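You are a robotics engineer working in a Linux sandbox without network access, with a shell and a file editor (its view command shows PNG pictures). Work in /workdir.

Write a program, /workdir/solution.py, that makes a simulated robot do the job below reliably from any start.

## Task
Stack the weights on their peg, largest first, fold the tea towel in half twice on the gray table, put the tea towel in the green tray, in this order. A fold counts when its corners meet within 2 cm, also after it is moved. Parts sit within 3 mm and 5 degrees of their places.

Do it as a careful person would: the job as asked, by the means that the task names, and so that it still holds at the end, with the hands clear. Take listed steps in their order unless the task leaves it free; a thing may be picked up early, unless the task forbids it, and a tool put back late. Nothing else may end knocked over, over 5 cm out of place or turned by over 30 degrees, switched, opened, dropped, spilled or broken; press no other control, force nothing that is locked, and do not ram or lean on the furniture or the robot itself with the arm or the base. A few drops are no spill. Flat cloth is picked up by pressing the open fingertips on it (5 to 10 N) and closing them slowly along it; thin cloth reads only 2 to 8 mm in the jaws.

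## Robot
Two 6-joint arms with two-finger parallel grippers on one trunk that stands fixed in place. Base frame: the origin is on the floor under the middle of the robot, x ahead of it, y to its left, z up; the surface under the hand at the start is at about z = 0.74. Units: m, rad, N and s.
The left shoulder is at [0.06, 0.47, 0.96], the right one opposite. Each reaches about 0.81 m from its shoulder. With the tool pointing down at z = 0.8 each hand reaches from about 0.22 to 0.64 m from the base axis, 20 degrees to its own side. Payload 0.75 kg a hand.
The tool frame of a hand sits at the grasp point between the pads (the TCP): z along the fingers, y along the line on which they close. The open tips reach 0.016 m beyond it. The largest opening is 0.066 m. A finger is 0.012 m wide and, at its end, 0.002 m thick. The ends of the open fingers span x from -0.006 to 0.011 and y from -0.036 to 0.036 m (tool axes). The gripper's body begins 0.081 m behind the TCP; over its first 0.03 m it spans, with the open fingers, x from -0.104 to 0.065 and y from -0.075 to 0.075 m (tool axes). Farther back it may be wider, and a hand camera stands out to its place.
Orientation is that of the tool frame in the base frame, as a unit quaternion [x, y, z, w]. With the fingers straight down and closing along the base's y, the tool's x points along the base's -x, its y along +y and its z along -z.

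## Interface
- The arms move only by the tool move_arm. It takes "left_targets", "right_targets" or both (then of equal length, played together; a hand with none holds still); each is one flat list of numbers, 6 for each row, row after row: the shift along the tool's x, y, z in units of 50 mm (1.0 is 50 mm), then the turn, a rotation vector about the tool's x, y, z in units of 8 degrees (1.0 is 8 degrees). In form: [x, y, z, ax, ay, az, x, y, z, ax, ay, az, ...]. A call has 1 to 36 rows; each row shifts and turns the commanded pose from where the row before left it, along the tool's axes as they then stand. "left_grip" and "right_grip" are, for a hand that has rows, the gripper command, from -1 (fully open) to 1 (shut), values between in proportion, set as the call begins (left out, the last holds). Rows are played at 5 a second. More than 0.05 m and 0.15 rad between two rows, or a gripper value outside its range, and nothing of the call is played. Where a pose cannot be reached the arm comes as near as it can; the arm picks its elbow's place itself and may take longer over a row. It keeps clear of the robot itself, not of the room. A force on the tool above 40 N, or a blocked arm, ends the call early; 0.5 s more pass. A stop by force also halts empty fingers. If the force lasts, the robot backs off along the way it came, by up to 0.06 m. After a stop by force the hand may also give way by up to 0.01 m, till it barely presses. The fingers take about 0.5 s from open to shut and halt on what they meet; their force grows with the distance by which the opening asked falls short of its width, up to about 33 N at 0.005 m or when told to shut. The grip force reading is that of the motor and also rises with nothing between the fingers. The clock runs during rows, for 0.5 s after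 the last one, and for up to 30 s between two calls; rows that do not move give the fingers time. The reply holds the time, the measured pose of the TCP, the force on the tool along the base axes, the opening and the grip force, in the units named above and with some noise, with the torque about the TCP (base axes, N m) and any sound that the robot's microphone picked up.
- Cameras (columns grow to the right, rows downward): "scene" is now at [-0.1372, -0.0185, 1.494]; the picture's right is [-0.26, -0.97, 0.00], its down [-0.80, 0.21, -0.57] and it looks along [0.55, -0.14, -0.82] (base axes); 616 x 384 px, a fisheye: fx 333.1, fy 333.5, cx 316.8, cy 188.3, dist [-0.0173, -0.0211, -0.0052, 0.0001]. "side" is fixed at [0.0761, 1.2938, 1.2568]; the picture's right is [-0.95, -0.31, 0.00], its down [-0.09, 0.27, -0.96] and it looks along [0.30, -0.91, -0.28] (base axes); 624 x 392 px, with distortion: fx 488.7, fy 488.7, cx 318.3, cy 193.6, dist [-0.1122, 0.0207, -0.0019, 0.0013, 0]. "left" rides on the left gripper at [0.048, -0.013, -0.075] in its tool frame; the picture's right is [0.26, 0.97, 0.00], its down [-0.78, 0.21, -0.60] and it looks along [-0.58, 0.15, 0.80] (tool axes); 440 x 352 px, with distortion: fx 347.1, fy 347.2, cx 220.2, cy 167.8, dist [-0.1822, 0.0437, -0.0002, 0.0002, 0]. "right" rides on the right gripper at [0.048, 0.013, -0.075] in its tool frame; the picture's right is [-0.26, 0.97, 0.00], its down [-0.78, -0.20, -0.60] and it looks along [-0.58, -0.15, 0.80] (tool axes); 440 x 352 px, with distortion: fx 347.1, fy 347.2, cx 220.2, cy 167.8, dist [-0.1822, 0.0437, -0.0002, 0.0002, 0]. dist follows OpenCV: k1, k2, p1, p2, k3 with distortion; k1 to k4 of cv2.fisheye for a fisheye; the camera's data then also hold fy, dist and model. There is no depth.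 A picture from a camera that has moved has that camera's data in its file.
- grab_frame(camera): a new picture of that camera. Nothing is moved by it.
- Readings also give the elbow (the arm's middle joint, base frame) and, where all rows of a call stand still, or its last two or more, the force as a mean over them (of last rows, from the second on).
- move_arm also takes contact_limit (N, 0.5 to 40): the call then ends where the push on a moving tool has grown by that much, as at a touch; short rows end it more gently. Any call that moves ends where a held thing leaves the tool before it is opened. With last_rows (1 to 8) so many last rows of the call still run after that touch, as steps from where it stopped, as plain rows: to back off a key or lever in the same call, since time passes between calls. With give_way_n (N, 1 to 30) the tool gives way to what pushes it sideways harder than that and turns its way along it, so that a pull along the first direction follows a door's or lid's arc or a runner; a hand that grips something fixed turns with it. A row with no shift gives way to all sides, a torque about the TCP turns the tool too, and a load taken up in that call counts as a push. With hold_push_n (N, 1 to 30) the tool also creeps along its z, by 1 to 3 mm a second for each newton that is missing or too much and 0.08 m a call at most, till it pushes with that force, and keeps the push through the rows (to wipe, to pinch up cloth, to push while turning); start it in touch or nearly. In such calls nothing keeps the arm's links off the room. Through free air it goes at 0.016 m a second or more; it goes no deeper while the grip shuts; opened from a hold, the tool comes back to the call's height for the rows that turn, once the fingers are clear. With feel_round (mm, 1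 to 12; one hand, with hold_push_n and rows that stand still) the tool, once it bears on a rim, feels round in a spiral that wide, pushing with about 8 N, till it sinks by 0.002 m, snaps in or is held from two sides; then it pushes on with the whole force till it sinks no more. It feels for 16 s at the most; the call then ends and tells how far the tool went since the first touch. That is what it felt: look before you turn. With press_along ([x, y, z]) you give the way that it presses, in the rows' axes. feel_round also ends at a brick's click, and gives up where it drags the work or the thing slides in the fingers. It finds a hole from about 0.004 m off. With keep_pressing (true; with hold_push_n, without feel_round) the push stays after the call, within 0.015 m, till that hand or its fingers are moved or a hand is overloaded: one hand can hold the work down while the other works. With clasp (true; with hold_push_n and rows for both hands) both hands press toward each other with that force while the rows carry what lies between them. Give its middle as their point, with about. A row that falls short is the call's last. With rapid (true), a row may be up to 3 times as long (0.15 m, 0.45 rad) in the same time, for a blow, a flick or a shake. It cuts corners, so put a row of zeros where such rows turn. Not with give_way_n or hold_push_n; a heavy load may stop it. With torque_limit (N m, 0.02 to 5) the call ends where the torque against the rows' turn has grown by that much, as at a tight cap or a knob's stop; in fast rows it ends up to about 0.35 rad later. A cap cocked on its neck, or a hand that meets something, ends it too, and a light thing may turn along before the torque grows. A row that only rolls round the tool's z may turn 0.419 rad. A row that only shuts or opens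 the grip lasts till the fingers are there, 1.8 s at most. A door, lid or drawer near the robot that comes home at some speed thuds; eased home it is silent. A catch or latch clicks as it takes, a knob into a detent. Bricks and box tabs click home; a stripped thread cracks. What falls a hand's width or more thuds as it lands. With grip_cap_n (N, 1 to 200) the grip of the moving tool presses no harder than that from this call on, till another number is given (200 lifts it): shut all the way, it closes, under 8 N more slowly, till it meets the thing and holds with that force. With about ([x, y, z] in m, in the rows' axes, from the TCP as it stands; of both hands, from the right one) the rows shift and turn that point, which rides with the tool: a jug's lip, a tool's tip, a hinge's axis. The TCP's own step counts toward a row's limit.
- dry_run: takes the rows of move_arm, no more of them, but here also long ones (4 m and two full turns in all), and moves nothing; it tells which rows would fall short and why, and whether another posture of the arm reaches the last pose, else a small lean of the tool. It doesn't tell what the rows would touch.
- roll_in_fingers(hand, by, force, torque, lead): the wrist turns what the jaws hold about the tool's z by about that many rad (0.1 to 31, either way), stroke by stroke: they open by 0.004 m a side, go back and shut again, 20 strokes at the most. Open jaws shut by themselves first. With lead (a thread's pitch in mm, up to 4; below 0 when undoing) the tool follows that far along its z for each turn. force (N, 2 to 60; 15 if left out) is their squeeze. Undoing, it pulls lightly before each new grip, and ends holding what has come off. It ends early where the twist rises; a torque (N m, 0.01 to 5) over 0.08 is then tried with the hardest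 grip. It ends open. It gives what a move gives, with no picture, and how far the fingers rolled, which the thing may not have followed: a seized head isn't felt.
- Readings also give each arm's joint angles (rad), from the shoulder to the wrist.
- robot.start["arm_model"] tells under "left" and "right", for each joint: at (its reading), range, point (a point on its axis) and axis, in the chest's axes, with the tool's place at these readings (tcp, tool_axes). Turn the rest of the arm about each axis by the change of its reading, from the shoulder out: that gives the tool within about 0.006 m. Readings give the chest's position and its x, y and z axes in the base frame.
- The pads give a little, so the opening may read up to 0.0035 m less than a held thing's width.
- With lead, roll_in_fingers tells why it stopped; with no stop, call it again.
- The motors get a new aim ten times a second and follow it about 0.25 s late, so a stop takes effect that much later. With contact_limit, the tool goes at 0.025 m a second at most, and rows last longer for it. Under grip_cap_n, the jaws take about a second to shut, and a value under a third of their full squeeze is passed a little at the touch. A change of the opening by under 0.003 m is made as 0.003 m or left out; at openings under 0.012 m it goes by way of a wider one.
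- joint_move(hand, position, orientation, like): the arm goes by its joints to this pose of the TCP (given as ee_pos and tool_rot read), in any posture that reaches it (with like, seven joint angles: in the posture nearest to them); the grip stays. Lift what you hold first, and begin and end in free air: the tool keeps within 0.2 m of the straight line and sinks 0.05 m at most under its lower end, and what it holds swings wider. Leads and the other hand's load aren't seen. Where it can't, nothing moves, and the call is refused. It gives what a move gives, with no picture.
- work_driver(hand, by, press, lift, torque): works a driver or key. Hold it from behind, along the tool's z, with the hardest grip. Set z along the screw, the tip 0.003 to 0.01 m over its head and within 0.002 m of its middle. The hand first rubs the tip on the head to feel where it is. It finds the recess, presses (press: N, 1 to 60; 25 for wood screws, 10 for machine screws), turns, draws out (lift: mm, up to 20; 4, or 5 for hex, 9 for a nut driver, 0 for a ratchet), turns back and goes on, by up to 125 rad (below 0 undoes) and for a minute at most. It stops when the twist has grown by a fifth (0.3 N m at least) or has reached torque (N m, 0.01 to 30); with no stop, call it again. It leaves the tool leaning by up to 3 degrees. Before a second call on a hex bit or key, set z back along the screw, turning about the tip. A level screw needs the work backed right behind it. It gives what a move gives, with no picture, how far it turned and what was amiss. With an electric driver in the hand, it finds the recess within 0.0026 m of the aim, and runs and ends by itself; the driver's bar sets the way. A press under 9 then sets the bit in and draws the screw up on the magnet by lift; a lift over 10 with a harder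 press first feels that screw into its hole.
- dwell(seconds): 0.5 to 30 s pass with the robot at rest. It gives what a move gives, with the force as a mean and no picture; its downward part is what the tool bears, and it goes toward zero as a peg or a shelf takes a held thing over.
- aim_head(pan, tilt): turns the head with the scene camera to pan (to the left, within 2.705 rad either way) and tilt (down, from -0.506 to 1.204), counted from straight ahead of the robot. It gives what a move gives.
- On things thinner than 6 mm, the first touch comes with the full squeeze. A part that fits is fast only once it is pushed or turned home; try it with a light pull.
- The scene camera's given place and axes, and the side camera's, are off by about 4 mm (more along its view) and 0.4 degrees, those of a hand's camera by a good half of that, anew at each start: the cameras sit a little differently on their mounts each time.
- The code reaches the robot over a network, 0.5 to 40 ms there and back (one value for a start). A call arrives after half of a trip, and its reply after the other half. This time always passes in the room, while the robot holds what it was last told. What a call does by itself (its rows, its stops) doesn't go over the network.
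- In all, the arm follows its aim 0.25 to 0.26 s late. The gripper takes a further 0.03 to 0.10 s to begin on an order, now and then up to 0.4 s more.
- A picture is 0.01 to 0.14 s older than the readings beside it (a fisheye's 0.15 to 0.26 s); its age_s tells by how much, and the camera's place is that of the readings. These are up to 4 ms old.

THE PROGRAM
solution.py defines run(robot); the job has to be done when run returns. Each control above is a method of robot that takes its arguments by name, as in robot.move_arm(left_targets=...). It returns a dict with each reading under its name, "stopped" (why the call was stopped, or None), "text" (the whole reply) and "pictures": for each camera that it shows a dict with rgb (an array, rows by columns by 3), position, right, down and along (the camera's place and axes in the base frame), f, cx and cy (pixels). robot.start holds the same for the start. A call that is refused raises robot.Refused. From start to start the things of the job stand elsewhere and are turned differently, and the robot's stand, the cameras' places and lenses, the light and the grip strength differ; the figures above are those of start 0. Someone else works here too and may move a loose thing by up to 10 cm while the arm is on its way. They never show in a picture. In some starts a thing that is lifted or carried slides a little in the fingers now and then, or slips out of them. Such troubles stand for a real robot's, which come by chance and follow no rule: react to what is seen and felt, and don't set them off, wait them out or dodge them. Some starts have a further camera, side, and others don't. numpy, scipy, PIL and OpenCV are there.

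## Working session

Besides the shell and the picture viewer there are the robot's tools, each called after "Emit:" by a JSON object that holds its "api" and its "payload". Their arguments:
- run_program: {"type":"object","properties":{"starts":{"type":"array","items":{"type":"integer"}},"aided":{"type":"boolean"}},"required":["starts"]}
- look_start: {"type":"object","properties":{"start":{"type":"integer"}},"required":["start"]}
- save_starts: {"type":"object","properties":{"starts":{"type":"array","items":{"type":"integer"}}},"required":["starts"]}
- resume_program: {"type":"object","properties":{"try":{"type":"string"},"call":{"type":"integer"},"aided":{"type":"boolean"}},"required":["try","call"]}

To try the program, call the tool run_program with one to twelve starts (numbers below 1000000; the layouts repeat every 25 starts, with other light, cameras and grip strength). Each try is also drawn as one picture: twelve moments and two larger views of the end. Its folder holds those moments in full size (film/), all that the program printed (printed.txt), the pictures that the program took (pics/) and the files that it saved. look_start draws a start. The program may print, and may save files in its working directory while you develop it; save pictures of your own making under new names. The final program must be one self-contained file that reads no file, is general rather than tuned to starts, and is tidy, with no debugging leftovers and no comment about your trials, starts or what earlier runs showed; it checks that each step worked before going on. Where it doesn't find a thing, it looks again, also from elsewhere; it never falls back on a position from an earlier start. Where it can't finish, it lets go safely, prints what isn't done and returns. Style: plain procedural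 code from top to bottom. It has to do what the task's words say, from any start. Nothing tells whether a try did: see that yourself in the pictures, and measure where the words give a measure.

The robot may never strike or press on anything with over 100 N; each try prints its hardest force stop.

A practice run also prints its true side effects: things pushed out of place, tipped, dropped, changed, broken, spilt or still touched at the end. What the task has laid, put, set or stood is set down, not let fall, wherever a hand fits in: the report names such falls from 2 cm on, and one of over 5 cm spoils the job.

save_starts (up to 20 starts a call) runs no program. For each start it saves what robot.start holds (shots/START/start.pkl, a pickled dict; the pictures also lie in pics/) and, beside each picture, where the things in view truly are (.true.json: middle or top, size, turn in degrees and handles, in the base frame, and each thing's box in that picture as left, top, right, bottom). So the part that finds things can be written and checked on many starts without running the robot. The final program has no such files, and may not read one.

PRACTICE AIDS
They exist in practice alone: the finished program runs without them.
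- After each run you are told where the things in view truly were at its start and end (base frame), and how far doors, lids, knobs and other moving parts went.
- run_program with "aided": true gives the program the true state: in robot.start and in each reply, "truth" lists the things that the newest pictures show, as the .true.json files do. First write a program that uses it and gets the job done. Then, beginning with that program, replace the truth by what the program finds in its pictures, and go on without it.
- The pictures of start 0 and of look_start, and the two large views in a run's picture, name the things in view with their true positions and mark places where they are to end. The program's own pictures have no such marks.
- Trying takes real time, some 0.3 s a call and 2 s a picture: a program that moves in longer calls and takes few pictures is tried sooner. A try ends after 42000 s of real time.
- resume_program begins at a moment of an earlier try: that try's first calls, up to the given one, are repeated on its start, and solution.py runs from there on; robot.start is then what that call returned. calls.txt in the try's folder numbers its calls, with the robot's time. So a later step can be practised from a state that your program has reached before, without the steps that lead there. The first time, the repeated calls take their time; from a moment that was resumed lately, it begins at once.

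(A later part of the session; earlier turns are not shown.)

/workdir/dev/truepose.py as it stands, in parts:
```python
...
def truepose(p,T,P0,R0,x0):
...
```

```bash
cd /workdir
mkdir -p src exp; cat > src/10_head.py <<'E'
"""Stack the ring weights on their peg, fold the tea towel twice and lay it in the green tray."""
import cv2
import numpy as np
from scipy.optimize import least_squares
from scipy.spatial.transform import Rotation

UP = np.array([0.0, 0.0, 1.0])
TABLE_Z = 0.74
OPENING = 0.066
TIP = 0.016
JOINTS = [0, 1, 3, 4, 5, 6]
JOINT_LAG = np.array([0.006, 0.016, 0.011, 0.006, 0.007, 0.005])


class Trouble(Exception):
    """A step of the job could not be done."""
E
cat > src/20_geom.py <<'E'
# ---------------------------------------------------------------- geometry

def unit(v):
    v = np.asarray(v, float)
    return v / (np.linalg.norm(v, axis=-1, keepdims=True) + 1e-12)


def turn(vector):
    return cv2.Rodrigues(np.asarray(vector, float))[0]


def turn_vector(matrix):
    return Rotation.from_matrix(matrix).as_rotvec()


def frame(position, rotation=np.eye(3)):
    pose = np.eye(4)
    pose[:3, :3], pose[:3, 3] = rotation, position
    return pose


def carry(pose, points):
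    return np.asarray(points) @ pose[:3, :3].T + pose[:3, 3]


def shifted(pose, by):
    return frame(pose[:3, 3] + by, pose[:3, :3])


def between(a, b, part):
    swing = turn(part * turn_vector(b[:3, :3] @ a[:3, :3].T))
    return frame(a[:3, 3] + part * (b[:3, 3] - a[:3, 3]), swing @ a[:3, :3])


def heading(angle):
    return np.array([np.cos(angle), np.sin(angle), 0.0])


def bearing(vector):
    return np.arctan2(vector[1], vector[0])


def attitude(yaw, lean=0.0, toward=None):
    """Tool axes with the hand camera facing `yaw` and the fingers leaning from straight down `toward` a bearing."""
    pivot = np.cross(heading(yaw if toward is None else toward), UP)
    return turn(lean * pivot) @ turn(yaw * UP) @ np.diag([-1.0, 1.0, -1.0])


# ---------------------------------------------------------------- cameras

def reported_pose(picture):
    axes = np.array([picture["right"], picture["down"], picture["along"]]).T
    return frame(picture["position"], Rotation.from_matrix(axes).as_matrix())


def project(picture, points, pose=None):
    """Pixels of base-frame points; what the lens cannot see lands far outside the picture."""
    pose = picture["pose"] if pose is None else pose
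    local = (np.asarray(points) - pose[:3, 3]) @ pose[:3, :3]
    depth = np.maximum(local[..., 2], 1e-4)
    x, y, k = local[..., 0] / depth, local[..., 1] / depth, picture["dist"]
    r2 = x * x + y * y + 1e-12
    if picture["model"] == "fisheye":
        t = np.arctan(np.sqrt(r2))
        gain = t * np.polyval([k[3], k[2], k[1], k[0], 1.0], t * t) / np.sqrt(r2)
        u, v = x * gain, y * gain
    else:
        x, y, r2 = np.clip(x, -3, 3), np.clip(y, -3, 3), np.minimum(r2, 2.0)
        gain = 1 + r2 * (k[0] + r2 * (k[1] + r2 * k[4]))
        u = x * gain + 2 * k[2] * x * y + k[3] * (r2 + 2 * x * x)
        v = y * gain + k[2] * (r2 + 2 * y * y) + 2 * k[3] * x * y
    return np.stack([u * picture["f"] + picture["cx"], v * picture["fy"] + picture["cy"]], -1)


def rays(picture, pixels, pose=None):
    pose = picture["pose"] if pose is None else pose
    lens = np.array([[picture["f"], 0, picture["cx"]], [0, picture["fy"], picture["cy"]], [0, 0, 1.0]])
    pixels, k = np.asarray(pixels, float).reshape(-1, 1, 2), np.asarray(picture["dist"], float)
    if picture["model"] == "fisheye":
        flat = cv2.fisheye.undistortPoints(pixels, lens, k)
    else:
        flat = cv2.undistortPointsIter(pixels, lens, k, None, None, (cv2.TERM_CRITERIA_COUNT, 20, 0))
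    return unit(np.c_[flat.reshape(-1, 2), np.ones(len(flat))]) @ pose[:3, :3].T


def on_level(picture, pixels, z, pose=None):
    """Where the rays of these pixels meet the level plane at height z."""
    pose = picture["pose"] if pose is None else pose
    way = rays(picture, pixels, pose)
    return pose[:3, 3] + way * ((z - pose[2, 3]) / np.minimum(way[:, 2], -1e-3))[:, None]


def sample(image, pixels, outside=0):
    pixels = np.asarray(pixels, np.float32)
    return cv2.remap(image, pixels[..., 0], pixels[..., 1], cv2.INTER_LINEAR, borderValue=(outside,) * 4)


# ---------------------------------------------------------------- arm kinematics

def make_arm(robot, hand):
    start, model = robot.start, robot.start["arm_model"][hand]
    chest = frame(start["chest position"], Rotation.from_matrix(np.array(start["chest axes"]).T).as_matrix())
    tool = chest @ frame(model["tcp"], Rotation.from_matrix(np.array(model["tool_axes"]).T).as_matrix())
    at = np.array(model["at"])[JOINTS]
    arm = dict(hand=hand, at=at, q=at.copy(), range=np.array(model["range"])[JOINTS], tool=tool,
               axes=unit(np.array(model["axis"])[JOINTS]) @ chest[:3, :3].T,
               points=carry(chest, np.array(model["point"])[JOINTS]),
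               given_mount=np.linalg.inv(tool) @ reported_pose(start["pictures"][hand]),
               errors=np.zeros(14), way=np.zeros(6), aim=tool)
    take_reading(arm, start)
    return arm


def forward(arm, q):
    """Tool pose and Jacobian at these joint angles."""
    rotation, shift, axes, points = np.eye(3), np.zeros(3), [], []
    for axis, point, angle in zip(arm["axes"], arm["points"], q - arm["at"]):
        axes.append(rotation @ axis)
        points.append(rotation @ point + shift)
        rotation = rotation @ turn(axis * angle)
        shift = points[-1] - rotation @ point
    pose = frame(shift, rotation) @ arm["tool"]
    return pose, np.vstack([np.cross(axes, pose[:3, 3] - points).T, np.transpose(axes)])


def inverse(arm, pose, q):
    """Joint angles near q that bring the tool to the pose, or as near as they can."""
    for _ in range(25):
        now, jacobian = forward(arm, q)
        miss = np.r_[pose[:3, 3] - now[:3, 3], turn_vector(pose[:3, :3] @ now[:3, :3].T)]
        if np.abs(miss).max() < 2e-5:
            break
        step = np.linalg.solve(jacobian.T @ jacobian + 1e-6 * np.eye(6), jacobian.T @ miss)
        q = np.clip(q + step * min(1.0, 0.4 / np.abs(step).max()), *arm["range"].T)
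    return q


def joint_errors(q, errors):
    """True minus read joint angles: fixed offsets, and the sag of shoulder and elbow as the arm reaches out."""
    forearm = np.sin(q[1] + q[2])
    return errors[:6] + np.array([0, errors[12] * (np.sin(q[1]) + forearm - 1.3), errors[13] * (forearm - 1), 0, 0, 0])


def true_pose(arm, q, errors=None):
    return forward(arm, q + joint_errors(q, arm["errors"] if errors is None else errors))[0]


def camera_mount(arm, errors):
    given = arm["given_mount"]
    return frame(given[:3, 3] + errors[6:9], turn(errors[9:12]) @ given[:3, :3])


def take_reading(arm, reply):
    hand = arm["hand"]
    arm["read"] = frame(reply[hand + "_ee_pos"], Rotation.from_quat(reply[hand + "_tool_rot"]).as_matrix())
    arm["q"] = inverse(arm, arm["read"], np.array(reply[hand + "_joint angles"])[JOINTS])
    arm["pose"] = true_pose(arm, arm["q"])
    arm["width"], arm["force"] = reply[hand + "_width"], np.array(reply[hand + "_ft_force"])
E
cat > src/30_motion.py <<'E'
# ---------------------------------------------------------------- motion

def play(robot, plans, widths=None, **options):
    """Play equally long lists of aims, given as (arm, aims). Returns why the motion was stopped, or None."""
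    for first in range(0, len(plans[0][1]), 36):
        call = dict(options)
        for k, (arm, aims) in enumerate(plans):
            rows = []
            for aim in aims[first:first + 36]:
                step = np.linalg.inv(arm["aim"]) @ aim
                shift, swing = step[:3, 3], turn_vector(step[:3, :3])
                part = min(1.0, 0.049 / (np.linalg.norm(shift) + 1e-9), 0.145 / (np.linalg.norm(swing) + 1e-9))
                rows += [*(part * shift / 0.05), *(part * swing / np.radians(8))]
                arm["aim"] = arm["aim"] @ frame(part * shift, turn(part * swing))
            call[arm["hand"] + "_targets"] = [round(float(v), 6) for v in rows]
            if widths is not None:
                call[arm["hand"] + "_grip"] = float(np.clip(1 - 2 * widths[k] / OPENING, -1, 1))
        reply = robot.move_arm(**call)
        for arm, _ in plans:
            take_reading(arm, reply)
            if reply["stopped"] or "hold_push_n" in options:
                arm["aim"], arm["way"] = arm["read"], np.zeros(6)
        if reply["stopped"]:
            return reply["stopped"]
    return None


def lead_aims(arm, poses):
    """Aims that take the true tool along these poses: each joint is led by as much as its friction holds it back."""
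    q, aims = arm["q"], []
    for pose in poses:
        true = inverse(arm, pose, q + joint_errors(q, arm["errors"]))
        goal = true - joint_errors(q, arm["errors"])
        arm["way"] = np.clip(arm["way"] + (goal - q) / 0.002, -1, 1)
        aims.append(forward(arm, goal + JOINT_LAG * arm["way"])[0])
        q = goal
    return aims


def travel(robot, routes, speed=0.2, rest=1, widths=None, **options):
    """Move arms together through equally many waypoints, given as (arm, poses), easing in and out."""
    paths = [[arm["pose"]] + list(poses) for arm, poses in routes]
    legs = [max(max(np.linalg.norm(path[i + 1][:3, 3] - path[i][:3, 3]) / speed,
                    np.linalg.norm(turn_vector(path[i + 1][:3, :3] @ path[i][:3, :3].T)) / min(0.6, 6 * speed))
                for path in paths) for i in range(len(paths[0]) - 1)]
    marks = np.r_[0, np.cumsum(np.maximum(legs, 1e-6))]
    count = int(np.ceil(marks[-1] * 5)) + 1
    pace = np.minimum(1.0, 0.5 * np.minimum(np.arange(count) + 1, count - np.arange(count)))
    places = np.interp(np.cumsum(pace) / pace.sum() * marks[-1], marks, np.arange(len(marks)))
    plans = []
    for (arm, _), path in zip(routes, paths):
        index = np.minimum(places.astype(int), len(legs) - 1)
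        aims = lead_aims(arm, [between(path[i], path[i + 1], at - i) for i, at in zip(index, places)])
        plans.append((arm, aims + aims[-1:] * rest))
    return play(robot, plans, widths, **options)


def go(robot, arm, *poses, width=None, **options):
    return travel(robot, [(arm, poses)], widths=None if width is None else [width], **options)


def set_jaws(robot, arms, width, rows=3, **options):
    return play(robot, [(arm, [arm["aim"]] * rows) for arm in arms], [width] * len(arms), **options)


def hand_picture(robot, arm):
    picture = dict(robot.grab_frame(camera=arm["hand"])["pictures"][arm["hand"]])
    picture["q"] = inverse(arm, reported_pose(picture) @ np.linalg.inv(arm["given_mount"]), arm["q"])
    picture["tool"] = true_pose(arm, picture["q"])
    picture["pose"] = picture["tool"] @ camera_mount(arm, arm["errors"])
    picture["width"] = arm["width"]
    return picture


def scene_picture(robot):
    picture = dict(robot.grab_frame(camera="scene")["pictures"]["scene"])
    picture["pose"] = reported_pose(picture)
    return picture
E
cat > dev/hooks.py <<'E'
# ---- dev hooks
import pickle as _pk, traceback as _tb, time as _time
_LOG=[]
def note(tag,**kw):
    import copy
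    _LOG.append(('note',tag,copy.deepcopy(kw)))
class _Rob:
    def __init__(s,r): s._r=r; s.start=r.start; s.Refused=r.Refused; s.n=0; s.t=0; s.truth={t['name']:t for t in r.start.get('truth',[])}
    def __getattr__(s,n):
        def f(**kw):
            r=getattr(s._r,n)(**kw); s.n+=1; s.last=r
            s.t=r.get('time_s',s.t)
            s.truth.update({t['name']:t for t in r.get('truth',[])})
            _LOG.append((n,kw,r))
            if r.get('stopped'): print('   [call %d stopped: %s]'%(s.n,r['stopped']))
            for k in r:
                if 'sound' in k or 'heard' in k: print('   [call %d %s: %s]'%(s.n,k,r[k]))
            return r
        return f
_run=run
def run(robot):
    global _R
    np.set_printoptions(suppress=True,linewidth=200,precision=4)
    _LOG.append(('start',{},robot.start)); t0=_time.time(); _R=_Rob(robot)
    try: _run(_R)
    except Exception: print(_tb.format_exc())
    _pk.dump(_LOG,open('log.pkl','wb'))
    print('real %.0f s, cpu %.0f s'%(_time.time()-t0,_time.process_time()))
E
cat > dev/build.py <<'E'
import sys,glob,os
os.chdir('/workdir')
parts=[open(f).read().strip('\n') for f in sorted(glob.glob('src/*.py'))]
lib='\n\n\n'.join(parts)+'\n'
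open('dev/lib.py','w').write(lib+'\ndef note(*a,**k): pass\n')
if len(sys.argv)>1 and sys.argv[1]=='final':
    lib='\n'.join(l for l in lib.split('\n') if not l.rstrip().endswith('#D'))
    open('solution.py','w').write(lib)
elif len(sys.argv)>1:
    extra=''.join('\n\n'+open(f).read() for f in sys.argv[1:] if f!='dev')
    open('solution.py','w').write(lib+extra+'\n\n'+open('dev/hooks.py').read())
E
cat > exp/cal1.py <<'E'
def run(robot):
    arms=[make_arm(robot,h) for h in('left','right')]
    travel(robot,[(a,[frame([.3,s*.56,1.02],attitude(0))]) for a,s in zip(arms,(1,-1))])
    robot.aim_head(pan=0.0,tilt=0.85)
    scene_picture(robot)
    C=np.array(robot.truth['tea towel']['corners']); mid=C.mean(0)
    # (corner: 0 near 1 far, dx, dy(own side +), height, yaw rel. to radial, lean, side lean)
    V=[(0,-.03,0,.25,0,-.2,0),(0,-.02,0,.10,.9,0,0),(0,.0,.0,.10,2.0,-.3,0),(0,-.04,.05,.11,-.2,0.3,0),(0,0,-.03,.12,-1.2,-.3,0),
       (1,-.12,0,.25,0,0,0),(1,-.05,0,.10,-1.0,.1,0),(1,-.1,.03,.08,0.3,.5,0),(1,-.05,0,.10,1.6,0,0),(1,-.05,0,.12,2.6,-.5,0),(1,-.12,0,.14,1.2,0,.45),(1,-.16,0,.12,.6,0,-.45)]
    for k,dx,dy,h,yaw,lean,side in V:
        routes=[]
        for a,s in zip(arms,(1,-1)):
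            p=mid+[(-.12,.12)[k]+dx,s*(.18+dy),h]
            y=bearing(p-a['points'][1])+s*yaw
            routes.append((a,[frame(p,turn(heading(y)*side*s)@attitude(y,lean))]))
        travel(robot,routes,rest=2)
        for a,r in routes:
            hand_picture(robot,a)
            print(a['hand'],((a['pose']-r[0])[:3,3]*1000).round(1),((inverse(a,a['aim'],a['q'])-a['q'])*1000).round(0),a['way'].round(1))
    G=[frame(mid+[0.05,s*.2,.15],attitude(0)) for s in(1,-1)]
    travel(robot,[(a,[g]) for a,g in zip(arms,G)])
    for d in [(0,0,0),(0,0,-.02),(0,0,-.02),(0,0,-.005),(.002,0,0),(.002,0,0),(0,.002,0),(0,.002,0),(-.002,0,0),(-.002,0,0),(0,-.002,0),(0,0,0),(0,0,0),(0,0,.02),(0,0,.02),(0,0,-.06)]:
        G=[shifted(g,d) for g in G]
        travel(robot,[(a,[g]) for a,g in zip(arms,G)],speed=.04)
        for a,g in zip(arms,G): print(d,a['hand'],((a['pose']-g)[:3,3]*1000).round(1),((inverse(a,a['aim'],a['q'])-a['q'])*1000).round(0),a['way'].round(1))
    print('.'*1500)
E
python3 dev/build.py exp/cal1.py
```

```text
(no output)
```

Emit:
{"api": "run_program", "payload": {"starts": [0,2,7], "aided": true}}

```text
start 0: the program ran to its end; ended at 69 s after 62 calls; force stops 0; side effects: none; picture: runs/005_start0/film.png
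truly, at the start (base frame, m): peg stand middle [0.592, 0.283, 0.795], turned -162.0 degrees; blue pattern weight middle [0.38, 0.424, 0.756], turned 70.0 degrees; orange pattern weight middle [0.428, 0.293, 0.756], turned 91.0 degrees; purple pattern weight middle [0.285, 0.287, 0.754], turned -162.0 degrees; yellow pattern weight middle [0.531, 0.411, 0.756], turned -64.0 degrees; red pattern weight middle [0.619, 0.416, 0.747], turned -62.0 degrees; tea towel middle [0.482, -0.017, 0.741], its own corners [[0.321, 0.213, 0.741], [0.322, -0.23, 0.741], [0.637, -0.24, 0.742], [0.637, 0.203, 0.741]], 100% lying open; gray table top [0.632, -0.18, 0.74], turned 90.0 degrees; linen tray top [0.487, -0.432, 0.744], turned -101.0 degrees; weights board middle [0.442, 0.338, 0.744], turned 91.0 degrees
truly, at the end (base frame, m): peg stand middle [0.592, 0.283, 0.795], turned -162.0 degrees; blue pattern weight middle [0.38, 0.424, 0.756], turned 70.0 degrees; orange pattern weight middle [0.428, 0.293, 0.756], turned 91.0 degrees; purple pattern weight middle [0.285, 0.287, 0.754], turned -162.0 degrees; yellow pattern weight middle [0.531, 0.411, 0.756], turned -64.0 degrees; red pattern weight middle [0.619, 0.416, 0.747], turned -62.0 degrees; tea towel middle [0.482, -0.017, 0.741], its own corners [[0.321, 0.213, 0.741], [0.322, -0.23, 0.741], [0.637, -0.24, 0.742], [0.637, 0.203, 0.741]], 100% lying open; gray table top [0.632, -0.18, 0.74], turned 90.0 degrees; linen tray top [0.487, -0.432, 0.744], turned -101.0 degrees; weights board middle [0.442, 0.338, 0.744], turned 91.0 degrees
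-683.] [-1. -1.  1. -1. -1. -1.]
(0, 0, 0) right [-74.4 242.1  58.3] [ -274.  -336.   744.  -441.  -203. -2020.] [-1. -1.  1. -1. -1. -1.]
(0, 0, 0) left [-73.7 -53.4  42.1] [-109. -251.  553. -174. -677. -639.] [-1. -1.  1. -1. -1. -1.]
(0, 0, 0) right [-83.5 239.6  57.3] [ -283.  -275.   626.  -439.  -166. -1940.] [-1. -1.  1. -1. -1. -1.]
(0, 0, 0.02) left [-75.3 -56.7  24.4] [-112. -330.  640. -193. -702. -677.] [-1. -1.  1. -1. -1. -1.]
(0, 0, 0.02) right [-76.6 240.   39.8] [ -274.  -327.   661.  -442.  -135. -1993.] [-1. -1.  1. -1. -1. -1.]
(0, 0, 0.02) left [-75.4 -55.1   4.7] [-111. -307.  528. -184. -604. -655.] [-1. -1.  1. -1. -1. -1.]
(0, 0, 0.02) right [-77.8 237.7  20.4] [ -271.  -320.   577.  -448.   -63. -1981.] [-1. -1.  1. -1. -1. -1.]
(0, 0, -0.06) left [-77.9 -54.   61.2] [-112. -219.  554. -181. -723. -654.] [-1. -1.  1. -1. -1. -1.]
(0, 0, -0.06) right [-74.2 241.4  76.8] [ -271.  -302.   743.  -447.  -239. -2026.] [-1. -1.  1. -1. -1. -1.]
.............................................................................................................................................................................................................................................................................................................................................................................................................................................................................................................................................................................................................................................................................................................................................................................................................................................................................................................................................................................................................................................................................................................................................................................................................................................................................................................................................................................................................................................................................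...............................................................................
real 149 s, cpu 3 s

start 2: the program ran to its end; ended at 81 s after 56 calls; force stops 0; side effects: none; picture: runs/005_start2/film.png
truly, at the start (base frame, m): peg stand middle [0.672, 0.369, 0.793], turned 82.0 degrees; blue pattern weight middle [0.34, 0.391, 0.753], turned 134.0 degrees; orange pattern weight middle [0.497, 0.255, 0.756], turned -150.0 degrees; purple pattern weight middle [0.423, 0.314, 0.756], turned -87.0 degrees; yellow pattern weight middle [0.49, 0.383, 0.756], turned 88.0 degrees; red pattern weight middle [0.546, 0.4, 0.756], turned 56.0 degrees; tea towel middle [0.557, -0.019, 0.741], its own corners [[0.396, 0.211, 0.741], [0.397, -0.232, 0.741], [0.712, -0.242, 0.742], [0.712, 0.201, 0.741]], 100% lying open; gray table top [0.682, -0.18, 0.74], turned 90.0 degrees; linen tray top [0.644, -0.425, 0.744], turned -99.0 degrees; weights board middle [0.503, 0.338, 0.744], turned 88.0 degrees
truly, at the end (base frame, m): peg stand middle [0.672, 0.369, 0.793], turned 82.0 degrees; blue pattern weight middle [0.34, 0.391, 0.753], turned 134.0 degrees; orange pattern weight middle [0.497, 0.255, 0.756], turned -150.0 degrees; purple pattern weight middle [0.423, 0.314, 0.756], turned -87.0 degrees; yellow pattern weight middle [0.49, 0.383, 0.756], turned 88.0 degrees; red pattern weight middle [0.546, 0.4, 0.756], turned 56.0 degrees; tea towel middle [0.557, -0.019, 0.741], its own corners [[0.396, 0.211, 0.741], [0.397, -0.232, 0.741], [0.712, -0.242, 0.742], [0.712, 0.201, 0.741]], 100% lying open; gray table top [0.682, -0.18, 0.74], turned 90.0 degrees; linen tray top [0.644, -0.425, 0.744], turned -99.0 degrees; weights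 board middle [0.503, 0.338, 0.744], turned 88.0 degrees; green tray middle [0.644, -0.425, 0.755], turned -99.0 degrees
.  -3. -68.   9.  35.  -2.] [-1.  -1.   1.   1.  -1.  -0.5]
(0, 0, 0) right [ 0.3  0.4 22.1] [  -0.   43. -114.  -13.   70.   -1.] [-0.4  1.  -1.  -1.   1.  -0.6]
(0, 0, 0) left [-18.9  11.1  -5. ] [ -2.  -8. -61.   8.  27.   1.] [-0.6 -1.   1.   1.  -1.  -0.2]
(0, 0, 0) right [-1.4  4.5 35.1] [  -1.  101. -164.  -15.   90.   -3.] [ 0.7  1.   1.  -1.  -1.   0.3]
(0, 0, 0.02) left [-20.6  10.1  -2.8] [ -2. -14. -44.  10.  20.   1.] [ 0.  -1.   1.   1.  -1.   0.5]
(0, 0, 0.02) right [-16.3  -7.4  16.5] [ -4.  23. -81. -14.  66.  -4.] [-1.  1. -1. -1.  1. -1.]
(0, 0, 0.02) left [-23.7  13.3 -14.6] [ -5.  11. -95.   8.  47.  -5.] [-1.   1.  -1.   1.   1.  -0.5]
(0, 0, 0.02) right [-10.6  -3.5 -16.3] [   2.   55. -137.  -13.   88.   -1.] [ 0.2  1.  -1.  -1.   1.  -1. ]
(0, 0, -0.06) left [-12.7   8.4   5.6] [ -1.  23. -42.   6.  16.  -0.] [-0.7 -1.   1.   1.  -1.  -1. ]
(0, 0, -0.06) right [ 7.7  6.6 37.8] [ -0.  78. -45. -13.  41.   2.] [ 0.3  1.  -1.  -1.   1.   0.8]
....................................................................................................................................................................................................................................................................................................................................................................................................................................................................................................................................................................................................................................................................................................................................................................................................................................................................................................................................................................................................................................................................................................................................................................................................................................................................................................................................................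........................................................................................................................................................................................................
real 158 s, cpu 3 s

start 7: the program ran to its end; ended at 73 s after 56 calls; force stops 0; side effects: none; picture: runs/005_start7/film.png
truly, at the start (base frame, m): peg stand middle [0.614, 0.397, 0.793], turned 98.0 degrees; blue pattern weight middle [0.425, 0.473, 0.756], turned -80.0 degrees; orange pattern weight middle [0.384, 0.398, 0.756], turned 10.0 degrees; purple pattern weight middle [0.352, 0.486, 0.756], turned -63.0 degrees; yellow pattern weight middle [0.485, 0.329, 0.752], turned 12.0 degrees; red pattern weight middle [0.546, 0.526, 0.756], turned 92.0 degrees; tea towel middle [0.471, 0.097, 0.741], its own corners [[0.309, 0.327, 0.741], [0.311, -0.116, 0.741], [0.627, -0.126, 0.742], [0.625, 0.318, 0.741]], 100% lying open; gray table top [0.632, -0.08, 0.74], turned 90.0 degrees; linen tray top [0.494, -0.308, 0.744], turned -109.0 degrees; weights board middle [0.446, 0.438, 0.744], turned 92.0 degrees
truly, at the end (base frame, m): peg stand middle [0.614, 0.397, 0.793], turned 98.0 degrees; blue pattern weight middle [0.425, 0.473, 0.756], turned -80.0 degrees; orange pattern weight middle [0.384, 0.398, 0.756], turned 10.0 degrees; purple pattern weight middle [0.352, 0.486, 0.756], turned -63.0 degrees; yellow pattern weight middle [0.485, 0.329, 0.752], turned 12.0 degrees; red pattern weight middle [0.546, 0.526, 0.756], turned 92.0 degrees; tea towel middle [0.471, 0.097, 0.741], its own corners [[0.309, 0.327, 0.741], [0.311, -0.116, 0.741], [0.627, -0.126, 0.742], [0.625, 0.318, 0.741]], 100% lying open; gray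 table top [0.632, -0.08, 0.74], turned 90.0 degrees; linen tray top [0.494, -0.308, 0.744], turned -109.0 degrees; weights board middle [0.446, 0.438, 0.744], turned 92.0 degrees; green tray middle [0.494, -0.308, 0.755], turned -109.0 degrees
(0, 0, 0) left [-2.   0.2 -8. ] [ -3. -32.  -2.  -3.  -5.  -3.] [-0.2 -1.  -0.1 -1.  -0.8 -1. ]
(0, 0, 0) right [-2.   0.7 -9. ] [  5. -35.  -3. -12.  -2.   4.] [ 1.  -1.  -0.9 -1.  -0.1  0.1]
(0, 0, 0) left [-1.   1.7 -6.8] [ -2. -32.  -2.  -1.  -5.   1.] [-1.  -1.  -0.4  0.5 -0.4  0.2]
(0, 0, 0) right [-2.5  0.9 -9. ] [ -0. -35.  18. -10.  -9.   1.] [ 0.4 -1.   1.  -1.  -0.9  1. ]
(0, 0, 0.02) left [-1.6 -1.5 -7.7] [  2. -39.   1.  -6.  -6.   0.] [ 1.  -1.  -1.  -1.   1.   0.1]
(0, 0, 0.02) right [  0.2  -2.6 -10.3] [  0. -34. -10. -11.   8.  -6.] [-0.8 -1.  -1.  -1.   1.  -1. ]
(0, 0, 0.02) left [ 0.2  2.5 -7.7] [ -2. -38.  -0.  -3.  -4.  -2.] [-1.  -1.  -1.  -1.   1.   0.1]
(0, 0, 0.02) right [ -2.8   0.4 -13.1] [ 4. -7. -9. -9.  5. -2.] [ 1.  1. -1. -1.  1. -1.]
(0, 0, -0.06) left [-2.4 -0.8 -4.4] [  5.   4.  16.  -5. -17.  -0.] [ 0.9  1.   1.   0.4 -1.  -1. ]
(0, 0, -0.06) right [-0.6  0.5  1.2] [ -2.   9. -15. -10.  12.   1.] [-0.2 -0.4  1.  -1.  -1.   0.5]
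............................................................................................................................................................................................................................................................................................................................................................................................................................................................................................................................................................................................................................................................................................................................................................................................................................................................................................................................................................................................................................................................................................................................................................................................................................................................................................................................................................................................................................................................................................................................................................
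real 145 s, cpu 2 s
```

```bash
cd /workdir; ls runs; cat $(ls -d runs/*_start0 | tail -1)/printed.txt | cut -c1-150
```

```text
003_start0
004_start2
005_start0
005_start2
005_start7
left [-0.9 -2.1 -2.4] [ 1.  4. -2.  5. -0. -7.] [ 1.  1. -1.  1.  1. -1.]
right [-1.  -0.5  1.8] [  9.  22. -13.  -3.   5.   2.] [ 1.  1. -1.  1.  1. -1.]
left [ 0.6  2.8 -3.2] [ 3. 11.  5.  6. -2. -2.] [ 0.3  1.   1.  -1.  -1.   1. ]
right [-2.5  0.   0. ] [ 3. 22.  1. -9. -0.  8.] [ 1.  1.  1. -1. -1.  1.]
left [ 0.2  1.3 -4.6] [ -4. -27.  10.   6.  -3.   1.] [-1. -1.  1.  1. -1.  1.]
right [-1.  -1.  -0.9] [  0. -15.   3. -12.  -3.  21.] [-1. -1.  1.  1. -1.  1.]
left [-0.1  0.9 -1.1] [ -2. -19.  10.  -1.  -7.  -0.] [-1. -1.  1.  1. -1. -1.]
right [-0.3 -0.8  1.6] [  4.  -8.   5. -26.  -4.  27.] [-1. -1.  1.  1. -1. -1.]
left [ 0.8 -0.2 -1.4] [ 4.  4.  2.  1. -6. -7.] [ 1.  1. -1. -1.  1. -1.]
right [-0.8  0.5  1.3] [  3.  21. -14.  -3.   9.  -6.] [ 1.  1. -1. -1.  1. -1.]
left [ 0.8  0.7 -3.7] [ -3.  -3.   9.   4. -13.   5.] [-1.  1. -1.  1.  1.  1.]
right [ 0.7 -1.5 -1.2] [ 3. 11. -7. -8.  2. 11.] [-1.  1. -1.  1.  1.  1.]
left [ 0.9  0.4 -4.2] [-3.  6. -7.  2. -3. -8.] [-1.  1. -1.  1. -1. -1.]
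right [ 1.9  1.8 -0.1] [-2. 10. -0. -8. -6. -2.] [-1.  1. -1.  1. -1. -1.]
left [-1.9 -0.6 -6.6] [  4. -30.  12. -11.  -5.  13.] [ 1. -1.  1. -1. -1.  1.]
right [-3.4  1.1 -4.6] [  4. -21.   4. -23.   1.  19.] [ 1. -1.  1. -1. -1.  1.]
left [ 0.5  0.3 -3.8] [ -5.  -7.  21.   5. -16.  -0.] [-1.  1. -1.  1.  1.  1.]
right [-0.5  0.5 -1.9] [-2.  7. -0. -8. -3.  8.] [-1.  1. -1.  1.  1.  1.]
left [-0.   1.5 -9.2] [ -4. -36.  20.  11. -14. -11.] [-1. -1.  1.  1. -1.  1.]
right [-1.3 -1.5 -7.9] [ -0. -30.   9. -13.  -9.  11.] [-1. -1.  1.  1. -1.  1.]
left [-3.8  0.9 -3.6] [   2.    3. -153.  -13.   29.  -21.] [ 1.  1. -1. -1.  1. -1.]
right [-0.4  2.8 -1.2] [  3.   4.   9. -12.  -1.  -3.] [ 1.  1. -1. -1.  1. -1.]
left [ 20.7 -32.5  32.6] [ -61.   70. -219.  729.   94.  731.] [-1.  1. -1.  1.  1.  1.]
right [13.1  0.4  1.5] [ -95. -118.  260.  380. -247. -585.] [-1. -1.  1.  1. -1. -1.]
(0, 0, 0) left [-62.7 -48.3  -0.3] [ -94.  -87.  117. -168.  -60. -595.] [-1.  1. -1. -1.  1. -1.]
(0, 0, 0) right [-100.1   32.8  -36.4] [-114.  166. -416. -150.  201. -464.] [-1.  1. -1. -1.  1. -1.]
(0, 0, -0.02) left [-64.1 -50.5  19.1] [ -98. -396.  762. -170. -734. -620.] [-1. -1.  1. -1. -1. -1.]
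(0, 0, -0.02) right [-126.1   57.2  -22.8] [-171.  191. -422. -200.  185. -625.] [-1.  1. -1. -1.  1. -1.]
(0, 0, -0.02) left [-65.  -51.   39.1] [ -99. -354.  749. -172. -763. -631.] [-1. -1.  1. -1. -1. -1.]
(0, 0, -0.02) right [-147.9   84.1   -1.2] [-225.  215. -397. -254.  146. -796.] [-1.  1. -1. -1.  1. -1.]
(0, 0, -0.005) left [-65.4 -52.8  55.8] [-100. -346.  794. -181. -799. -635.] [-1. -1.  1. -1. -1. -1.]
(0, 0, -0.005) right [-156.9  117.6   22.1] [-274.  221. -330. -296.  122. -973.] [-1.  1. -1. -1.  1. -1.]
(0.002, 0, 0) left [-68.1 -52.8  61.7] [-102. -339.  801. -185. -809. -652.] [-1. -1.  1. -1. -1. -1.]
(0.002, 0, 0) right [-160.5  148.2   33.9] [ -307.   193.  -247.  -334.    97. -1145.] [-1.   1.  -1.  -1.   0.1 -1. ]
(0.002, 0, 0) left [-71.  -53.1  50.4] [-104.   49. -160. -197.   73. -677.] [-1. -1.  1. -1. -1. -1.]
(0.002, 0, 0) right [-156.9  178.    45.1] [ -327.   140.  -124.  -368.    53. -1314.] [-1.  1. -1. -1. -1. -1.]
(0, 0.002, 0) left [-72.7 -54.7  43.9] [-108.  -94.  122. -188.  -72. -662.] [-1.  1. -1. -1.  1. -1.]
(0, 0.002, 0) right [-144.2  200.2   56.2] [ -328.    76.    21.  -392.    11. -1472.] [-1.  1. -1. -1. -1. -1.]
(0, 0.002, 0) left [-72.1 -59.   63. ] [-113. -321.  768. -192. -793. -681.] [-1. -1.  1. -1. -1. -1.]
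(0, 0.002, 0) right [-128.3  221.3   66.8] [ -325.   -10.   228.  -406.   -45. -1636.] [-1.  1.  1. -1. -1. -1.]
(-0.002, 0, 0) left [-70.6 -59.   63.5] [-111. -349.  824. -196. -824. -686.] [-1. -1.  1. -1. -1. -1.]
(-0.002, 0, 0) right [-106.6  235.1   75.3] [ -310.  -141.   433.  -417.  -108. -1796.] [-1. -1.  1. -1. -1. -1.]
(-0.002, 0, 0) left [-69.3 -59.   63.2] [-110. -331.  787. -195. -806. -687.] [-1. -1.  1. -1. -1. -1.]
(-0.002, 0, 0) right [-80.4 243.   82.7] [ -283.  -293.   741.  -432.  -218. -1972.] [-1. -1.  1. -1. -1. -1.]
(0, -0.002, 0) left [-72.3 -54.2  42.7] [-107. -278.  607. -182. -707. -654.] [-1. -1.  1. -1. -1. -1.]
(0, -0.002, 0) right [-82.9 241.4  56.7] [ -284.  -312.   697.  -435.  -203. -1953.] [-1. -1.  1. -1. -1. -1.]
(0, 0, 0) left [-71.4 -56.7  56.1] [-108. -300.  698. -192. -762. -683.] [-1. -1.  1. -1. -1. -1.]
(0, 0, 0) right [-74.4 242.1  58.3] [ -274.  -336.   744.  -441.  -203. -2020.] [-1. -1.  1. -1. -1. -1.]
(0, 0, 0) left [-73.7 -53.4  42.1] [-109. -251.  553. -174. -677. -639.] [-1. -1.  1. -1. -1. -1.]
(0, 0, 0) right [-83.5 239.6  57.3] [ -283.  -275.   626.  -439.  -166. -1940.] [-1. -1.  1. -1. -1. -1.]
(0, 0, 0.02) left [-75.3 -56.7  24.4] [-112. -330.  640. -193. -702. -677.] [-1. -1.  1. -1. -1. -1.]
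(0, 0, 0.02) right [-76.6 240.   39.8] [ -274.  -327.   661.  -442.  -135. -1993.] [-1. -1.  1. -1. -1. -1.]
(0, 0, 0.02) left [-75.4 -55.1   4.7] [-111. -307.  528. -184. -604. -655.] [-1. -1.  1. -1. -1. -1.]
(0, 0, 0.02) right [-77.8 237.7  20.4] [ -271.  -320.   577.  -448.   -63. -1981.] [-1. -1.  1. -1. -1. -1.]
(0, 0, -0.06) left [-77.9 -54.   61.2] [-112. -219.  554. -181. -723. -654.] [-1. -1.  1. -1. -1. -1.]
(0, 0, -0.06) right [-74.2 241.4  76.8] [ -271.  -302.   743.  -447.  -239. -2026.] [-1. -1.  1. -1. -1. -1.]
......................................................................................................................................................
real 149 s, cpu 3 s
```

```bash
cd /workdir
cat > /tmp/a.py <<'E'
import pickle
for s in(0,2):
  L=pickle.load(open(f'runs/005_start{s}/log.pkl','rb'))
  K=set(L[0][2]);c=0
  for i,(n,kw,r) in enumerate(L):
    e={k:v for k,v in r.items() if k not in K and 'allow' not in k and 'mean f' not in k and k!='taken'}
    if e and c<4: print(s,i,e); c+=1
E
python3 /tmp/a.py; grep '^(.*left' runs/005_start7/printed.txt;  grep '^(.*right' runs/005_start7/printed.txt
```

```text
0 37 {'left hand out of reach, approached as far as the arm can': 'row 7 (row 7: the arm is stretched; short by 0.013 m and 0.105 rad)'}
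0 40 {'left hand out of reach, approached as far as the arm can': 'row 1 (row 1: the arm is stretched; short by 0.014 m and 0.087 rad)'}
0 41 {'left hand out of reach, approached as far as the arm can': 'row 1 (row 1: the arm is stretched; short by 0.019 m and 0.14 rad)'}
0 42 {'left hand out of reach, approached as far as the arm can': 'row 1 (row 1: the arm is stretched; short by 0.021 m and 0.122 rad)'}
2 41 {'left hand out of reach, approached as far as the arm can': 'row 5 (row 5: joint 2 at its end (1 is at the shoulder); short by 0.013 m and 0.017 rad)'}
(0, 0, 0) left [-0.7  0.8 -4.1] [ -5. -25.  12.   6. -10.  -4.] [-1. -1.  1.  1. -1. -1.]
(0, 0, -0.02) left [-1.1  0.6 -5. ] [ -1.   4.  15.   0. -13.  -2.] [-0.6  1.   1.   1.  -1.  -0.6]
(0, 0, -0.02) left [-1.8  0.  -5.6] [ 4.  5. 10. -6. -8.  0.] [ 0.8  1.   1.  -1.  -1.  -0.2]
(0, 0, -0.005) left [-1.8  0.  -3. ] [ -1. -17.   7.  -2.  -7.   2.] [ 0.3 -0.8  1.  -1.  -1.   0.4]
(0.002, 0, 0) left [ 1.1 -0.1  3.5] [-2.  5. -4. -3. -0. -1.] [-1.   0.1 -1.   1.   1.  -0.5]
(0.002, 0, 0) left [ 1.2  0.9 -2.7] [ 1.  4.  0. -2. -8. -4.] [ 0.1  1.  -1.  -1.  -0.2 -0.7]
(0, 0.002, 0) left [-1.6  0.9 -6. ] [ -5. -30.  14.   4. -12.  -5.] [-1. -1.  1.  1. -1. -1.]
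(0, 0.002, 0) left [-1.1  1.3 -6.6] [ -4. -31.  13.  -1.  -9.  -5.] [-1. -1.  1.  0. -1. -1.]
(-0.002, 0, 0) left [-2.7 -0.2 -9.7] [  1. -36.  10.  -1.  -6.   2.] [ 0.7 -1.   1.  -0.5 -1.  -0.1]
(-0.002, 0, 0) left [-2.5 -0.4 -9.5] [ -3. -37.  13.   1.  -9.   1.] [-0.1 -1.   1.   0.3 -1.   1. ]
(0, -0.002, 0) left [-2.6 -0.5 -8.9] [  3. -34.   1.  -5.  -7.   0.] [ 0.8 -1.   0.2 -0.4 -1.   1. ]
(0, 0, 0) left [-2.   0.2 -8. ] [ -3. -32.  -2.  -3.  -5.  -3.] [-0.2 -1.  -0.1 -1.  -0.8 -1. ]
(0, 0, 0) left [-1.   1.7 -6.8] [ -2. -32.  -2.  -1.  -5.   1.] [-1.  -1.  -0.4  0.5 -0.4  0.2]
(0, 0, 0.02) left [-1.6 -1.5 -7.7] [  2. -39.   1.  -6.  -6.   0.] [ 1.  -1.  -1.  -1.   1.   0.1]
(0, 0, 0.02) left [ 0.2  2.5 -7.7] [ -2. -38.  -0.  -3.  -4.  -2.] [-1.  -1.  -1.  -1.   1.   0.1]
(0, 0, -0.06) left [-2.4 -0.8 -4.4] [  5.   4.  16.  -5. -17.  -0.] [ 0.9  1.   1.   0.4 -1.  -1. ]
(0, 0, 0) right [-1.3 -0.4 -6.5] [  0. -18.  -7. -12.   2.  -4.] [-0.1 -1.   1.  -1.  -1.  -0.5]
(0, 0, -0.02) right [-0.6 -0.4 -1.5] [  5. -13.  -1. -13.  -1.  -1.] [ 0.4 -1.   1.  -1.  -1.  -1. ]
(0, 0, -0.02) right [-1.3  1.7 -0.6] [  5.  13.  -1. -13.   4.  10.] [ 1.   0.5  1.  -1.  -1.   0.9]
(0, 0, -0.005) right [-2.8  0.7 -6.4] [  1.   9.   3. -12.  -3.   1.] [ 0.4  1.   1.  -1.  -1.   1. ]
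(0.002, 0, 0) right [ 0.1 -2.5 -5.4] [ -1.   2.  -2. -12.  -2.  -2.] [-1.  1. -1. -1.  1. -1.]
(0.002, 0, 0) right [-1.2 -0.7 -3.6] [  5.  13. -17. -12.   8.   0.] [ 0.6  1.  -1.  -1.   1.  -0.3]
(0, 0.002, 0) right [-2.4  1.7 -3.3] [ 2.  4.  1. -8. -2.  3.] [ 1.  1. -1. -1.  1.  1.]
(0, 0.002, 0) right [-2.   0.3 -3.6] [ -1.  11. -13.  -8.   6.   5.] [ 0.2  1.  -1.  -1.   1.   1. ]
(-0.002, 0, 0) right [-1.2  0.1 -5.4] [  1. -34.  28.  -8. -18.   0.] [ 0.3 -1.   1.  -1.  -1.   1. ]
(-0.002, 0, 0) right [ -3.2  -0.3 -13.4] [  4. -38.  10. -11.  -6.  -3.] [ 0.9 -1.   1.  -1.  -1.  -0.4]
(0, -0.002, 0) right [ -1.   -3.4 -12.9] [ -0. -36.   7. -14.  -5.  -3.] [-1. -1.  1. -1. -1. -1.]
(0, 0, 0) right [-2.   0.7 -9. ] [  5. -35.  -3. -12.  -2.   4.] [ 1.  -1.  -0.9 -1.  -0.1  0.1]
(0, 0, 0) right [-2.5  0.9 -9. ] [ -0. -35.  18. -10.  -9.   1.] [ 0.4 -1.   1.  -1.  -0.9  1. ]
(0, 0, 0.02) right [  0.2  -2.6 -10.3] [  0. -34. -10. -11.   8.  -6.] [-0.8 -1.  -1.  -1.   1.  -1. ]
(0, 0, 0.02) right [ -2.8   0.4 -13.1] [ 4. -7. -9. -9.  5. -2.] [ 1.  1. -1. -1.  1. -1.]
(0, 0, -0.06) right [-0.6  0.5  1.2] [ -2.   9. -15. -10.  12.   1.] [-0.2 -0.4  1.  -1.  -1.   0.5]
```

```bash
cd /workdir; python3 - <<'E'
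s=open('dev/hooks.py').read()
s=s.replace("_LOG=[]\n","_LOG=[]\n_OUT=open('out.txt','w'); _print=print\ndef print(*a): _print('[%d %.0fs]'%(_R.n,_R.t),*a,file=_OUT,flush=True)\n")
s=s.replace("except Exception: print(_tb.format_exc())","except Exception: print(_tb.format_exc()); _print(_tb.format_exc()[-400:])")
s=s.replace("if 'sound' in k or 'heard' in k:","if 'sound' in k or 'heard' in k or 'reach' in k:")
open('dev/hooks.py','w').write(s)
s=open('src/30_motion.py').read()
s=s.replace('''        for arm, _ in plans:
            take_reading(arm, reply)
            if reply["stopped"] or "hold_push_n" in options:''','''        stopped = reply["stopped"] or next((key for key in reply if "out of reach" in key), None)
        for arm, _ in plans:
            take_reading(arm, reply)
            if stopped or "hold_push_n" in options:''').replace('''        if reply["stopped"]:
            return reply["stopped"]''','''        if stopped:
            return stopped''')
open('src/30_motion.py','w').write(s)
E
cat > exp/hyst.py <<'E'
def run(robot):
    arms=[make_arm(robot,h) for h in('left','right')]
    travel(robot,[(arms[0],[frame([.58,.3,.92],attitude(0))]),(arms[1],[frame([.35,-.3,.86],attitude(0))])],rest=3)
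    q0=[inverse(a,a['aim'],a['q']) for a in arms]
    for d in [0,0,0]+list(range(4,61,4))+[60,60]+list(range(56,-21,-4))+[-20,-20,60,60,60,20,20,-20,-20,20,20]:
        play(robot,[(a,[forward(a,q+d*.001*np.array([1,1,-1,1,1,1]))[0]]) for a,q in zip(arms,q0)])
        print('%4d'%d,*[' '.join('%5.1f'%v for v in (a['q']-q)*1000*np.array([1,1,-1,1,1,1]))+' |' for a,q in zip(arms,q0)],(forward(arms[0],arms[0]['q'])[1].T@np.r_[robot.last['left_ft_force'],robot.last['left_ft_torque']])[1:3].round(1))
E
python3 dev/build.py exp/hyst.py
```

```text
(no output)
```

Emit:
{"api": "run_program", "payload": {"starts": [0]}}

```text
start 0: the program ran to its end; ended at 41 s after 52 calls; force stops 0; side effects: none; picture: runs/006_start0/film.png
truly, at the start (base frame, m): peg stand middle [0.592, 0.283, 0.795], turned -162.0 degrees; blue pattern weight middle [0.38, 0.424, 0.756], turned 70.0 degrees; orange pattern weight middle [0.428, 0.293, 0.756], turned 91.0 degrees; purple pattern weight middle [0.285, 0.287, 0.754], turned -162.0 degrees; yellow pattern weight middle [0.531, 0.411, 0.756], turned -64.0 degrees; red pattern weight middle [0.619, 0.416, 0.747], turned -62.0 degrees; tea towel middle [0.482, -0.017, 0.741], its own corners [[0.321, 0.213, 0.741], [0.322, -0.23, 0.741], [0.637, -0.24, 0.742], [0.637, 0.203, 0.741]], 100% lying open; gray table top [0.632, -0.18, 0.74], turned 90.0 degrees; linen tray top [0.487, -0.432, 0.744], turned -101.0 degrees; weights board middle [0.442, 0.338, 0.744], turned 91.0 degrees
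truly, at the end (base frame, m): peg stand middle [0.592, 0.283, 0.795], turned -162.0 degrees; blue pattern weight middle [0.38, 0.424, 0.756], turned 70.0 degrees; orange pattern weight middle [0.428, 0.293, 0.756], turned 91.0 degrees; purple pattern weight middle [0.285, 0.287, 0.754], turned -162.0 degrees; yellow pattern weight middle [0.531, 0.411, 0.756], turned -64.0 degrees; red pattern weight middle [0.619, 0.416, 0.747], turned -62.0 degrees; tea towel middle [0.482, -0.017, 0.741], its own corners [[0.321, 0.213, 0.741], [0.322, -0.23, 0.741], [0.637, -0.24, 0.742], [0.637, 0.203, 0.741]], 100% lying open; gray table top [0.632, -0.18, 0.74], turned 90.0 degrees; linen tray top [0.487, -0.432, 0.744], turned -101.0 degrees; weights board middle [0.442, 0.338, 0.744], turned 91.0 degrees; green tray middle [0.487, -0.432, 0.755], turned -101.0 degrees
```

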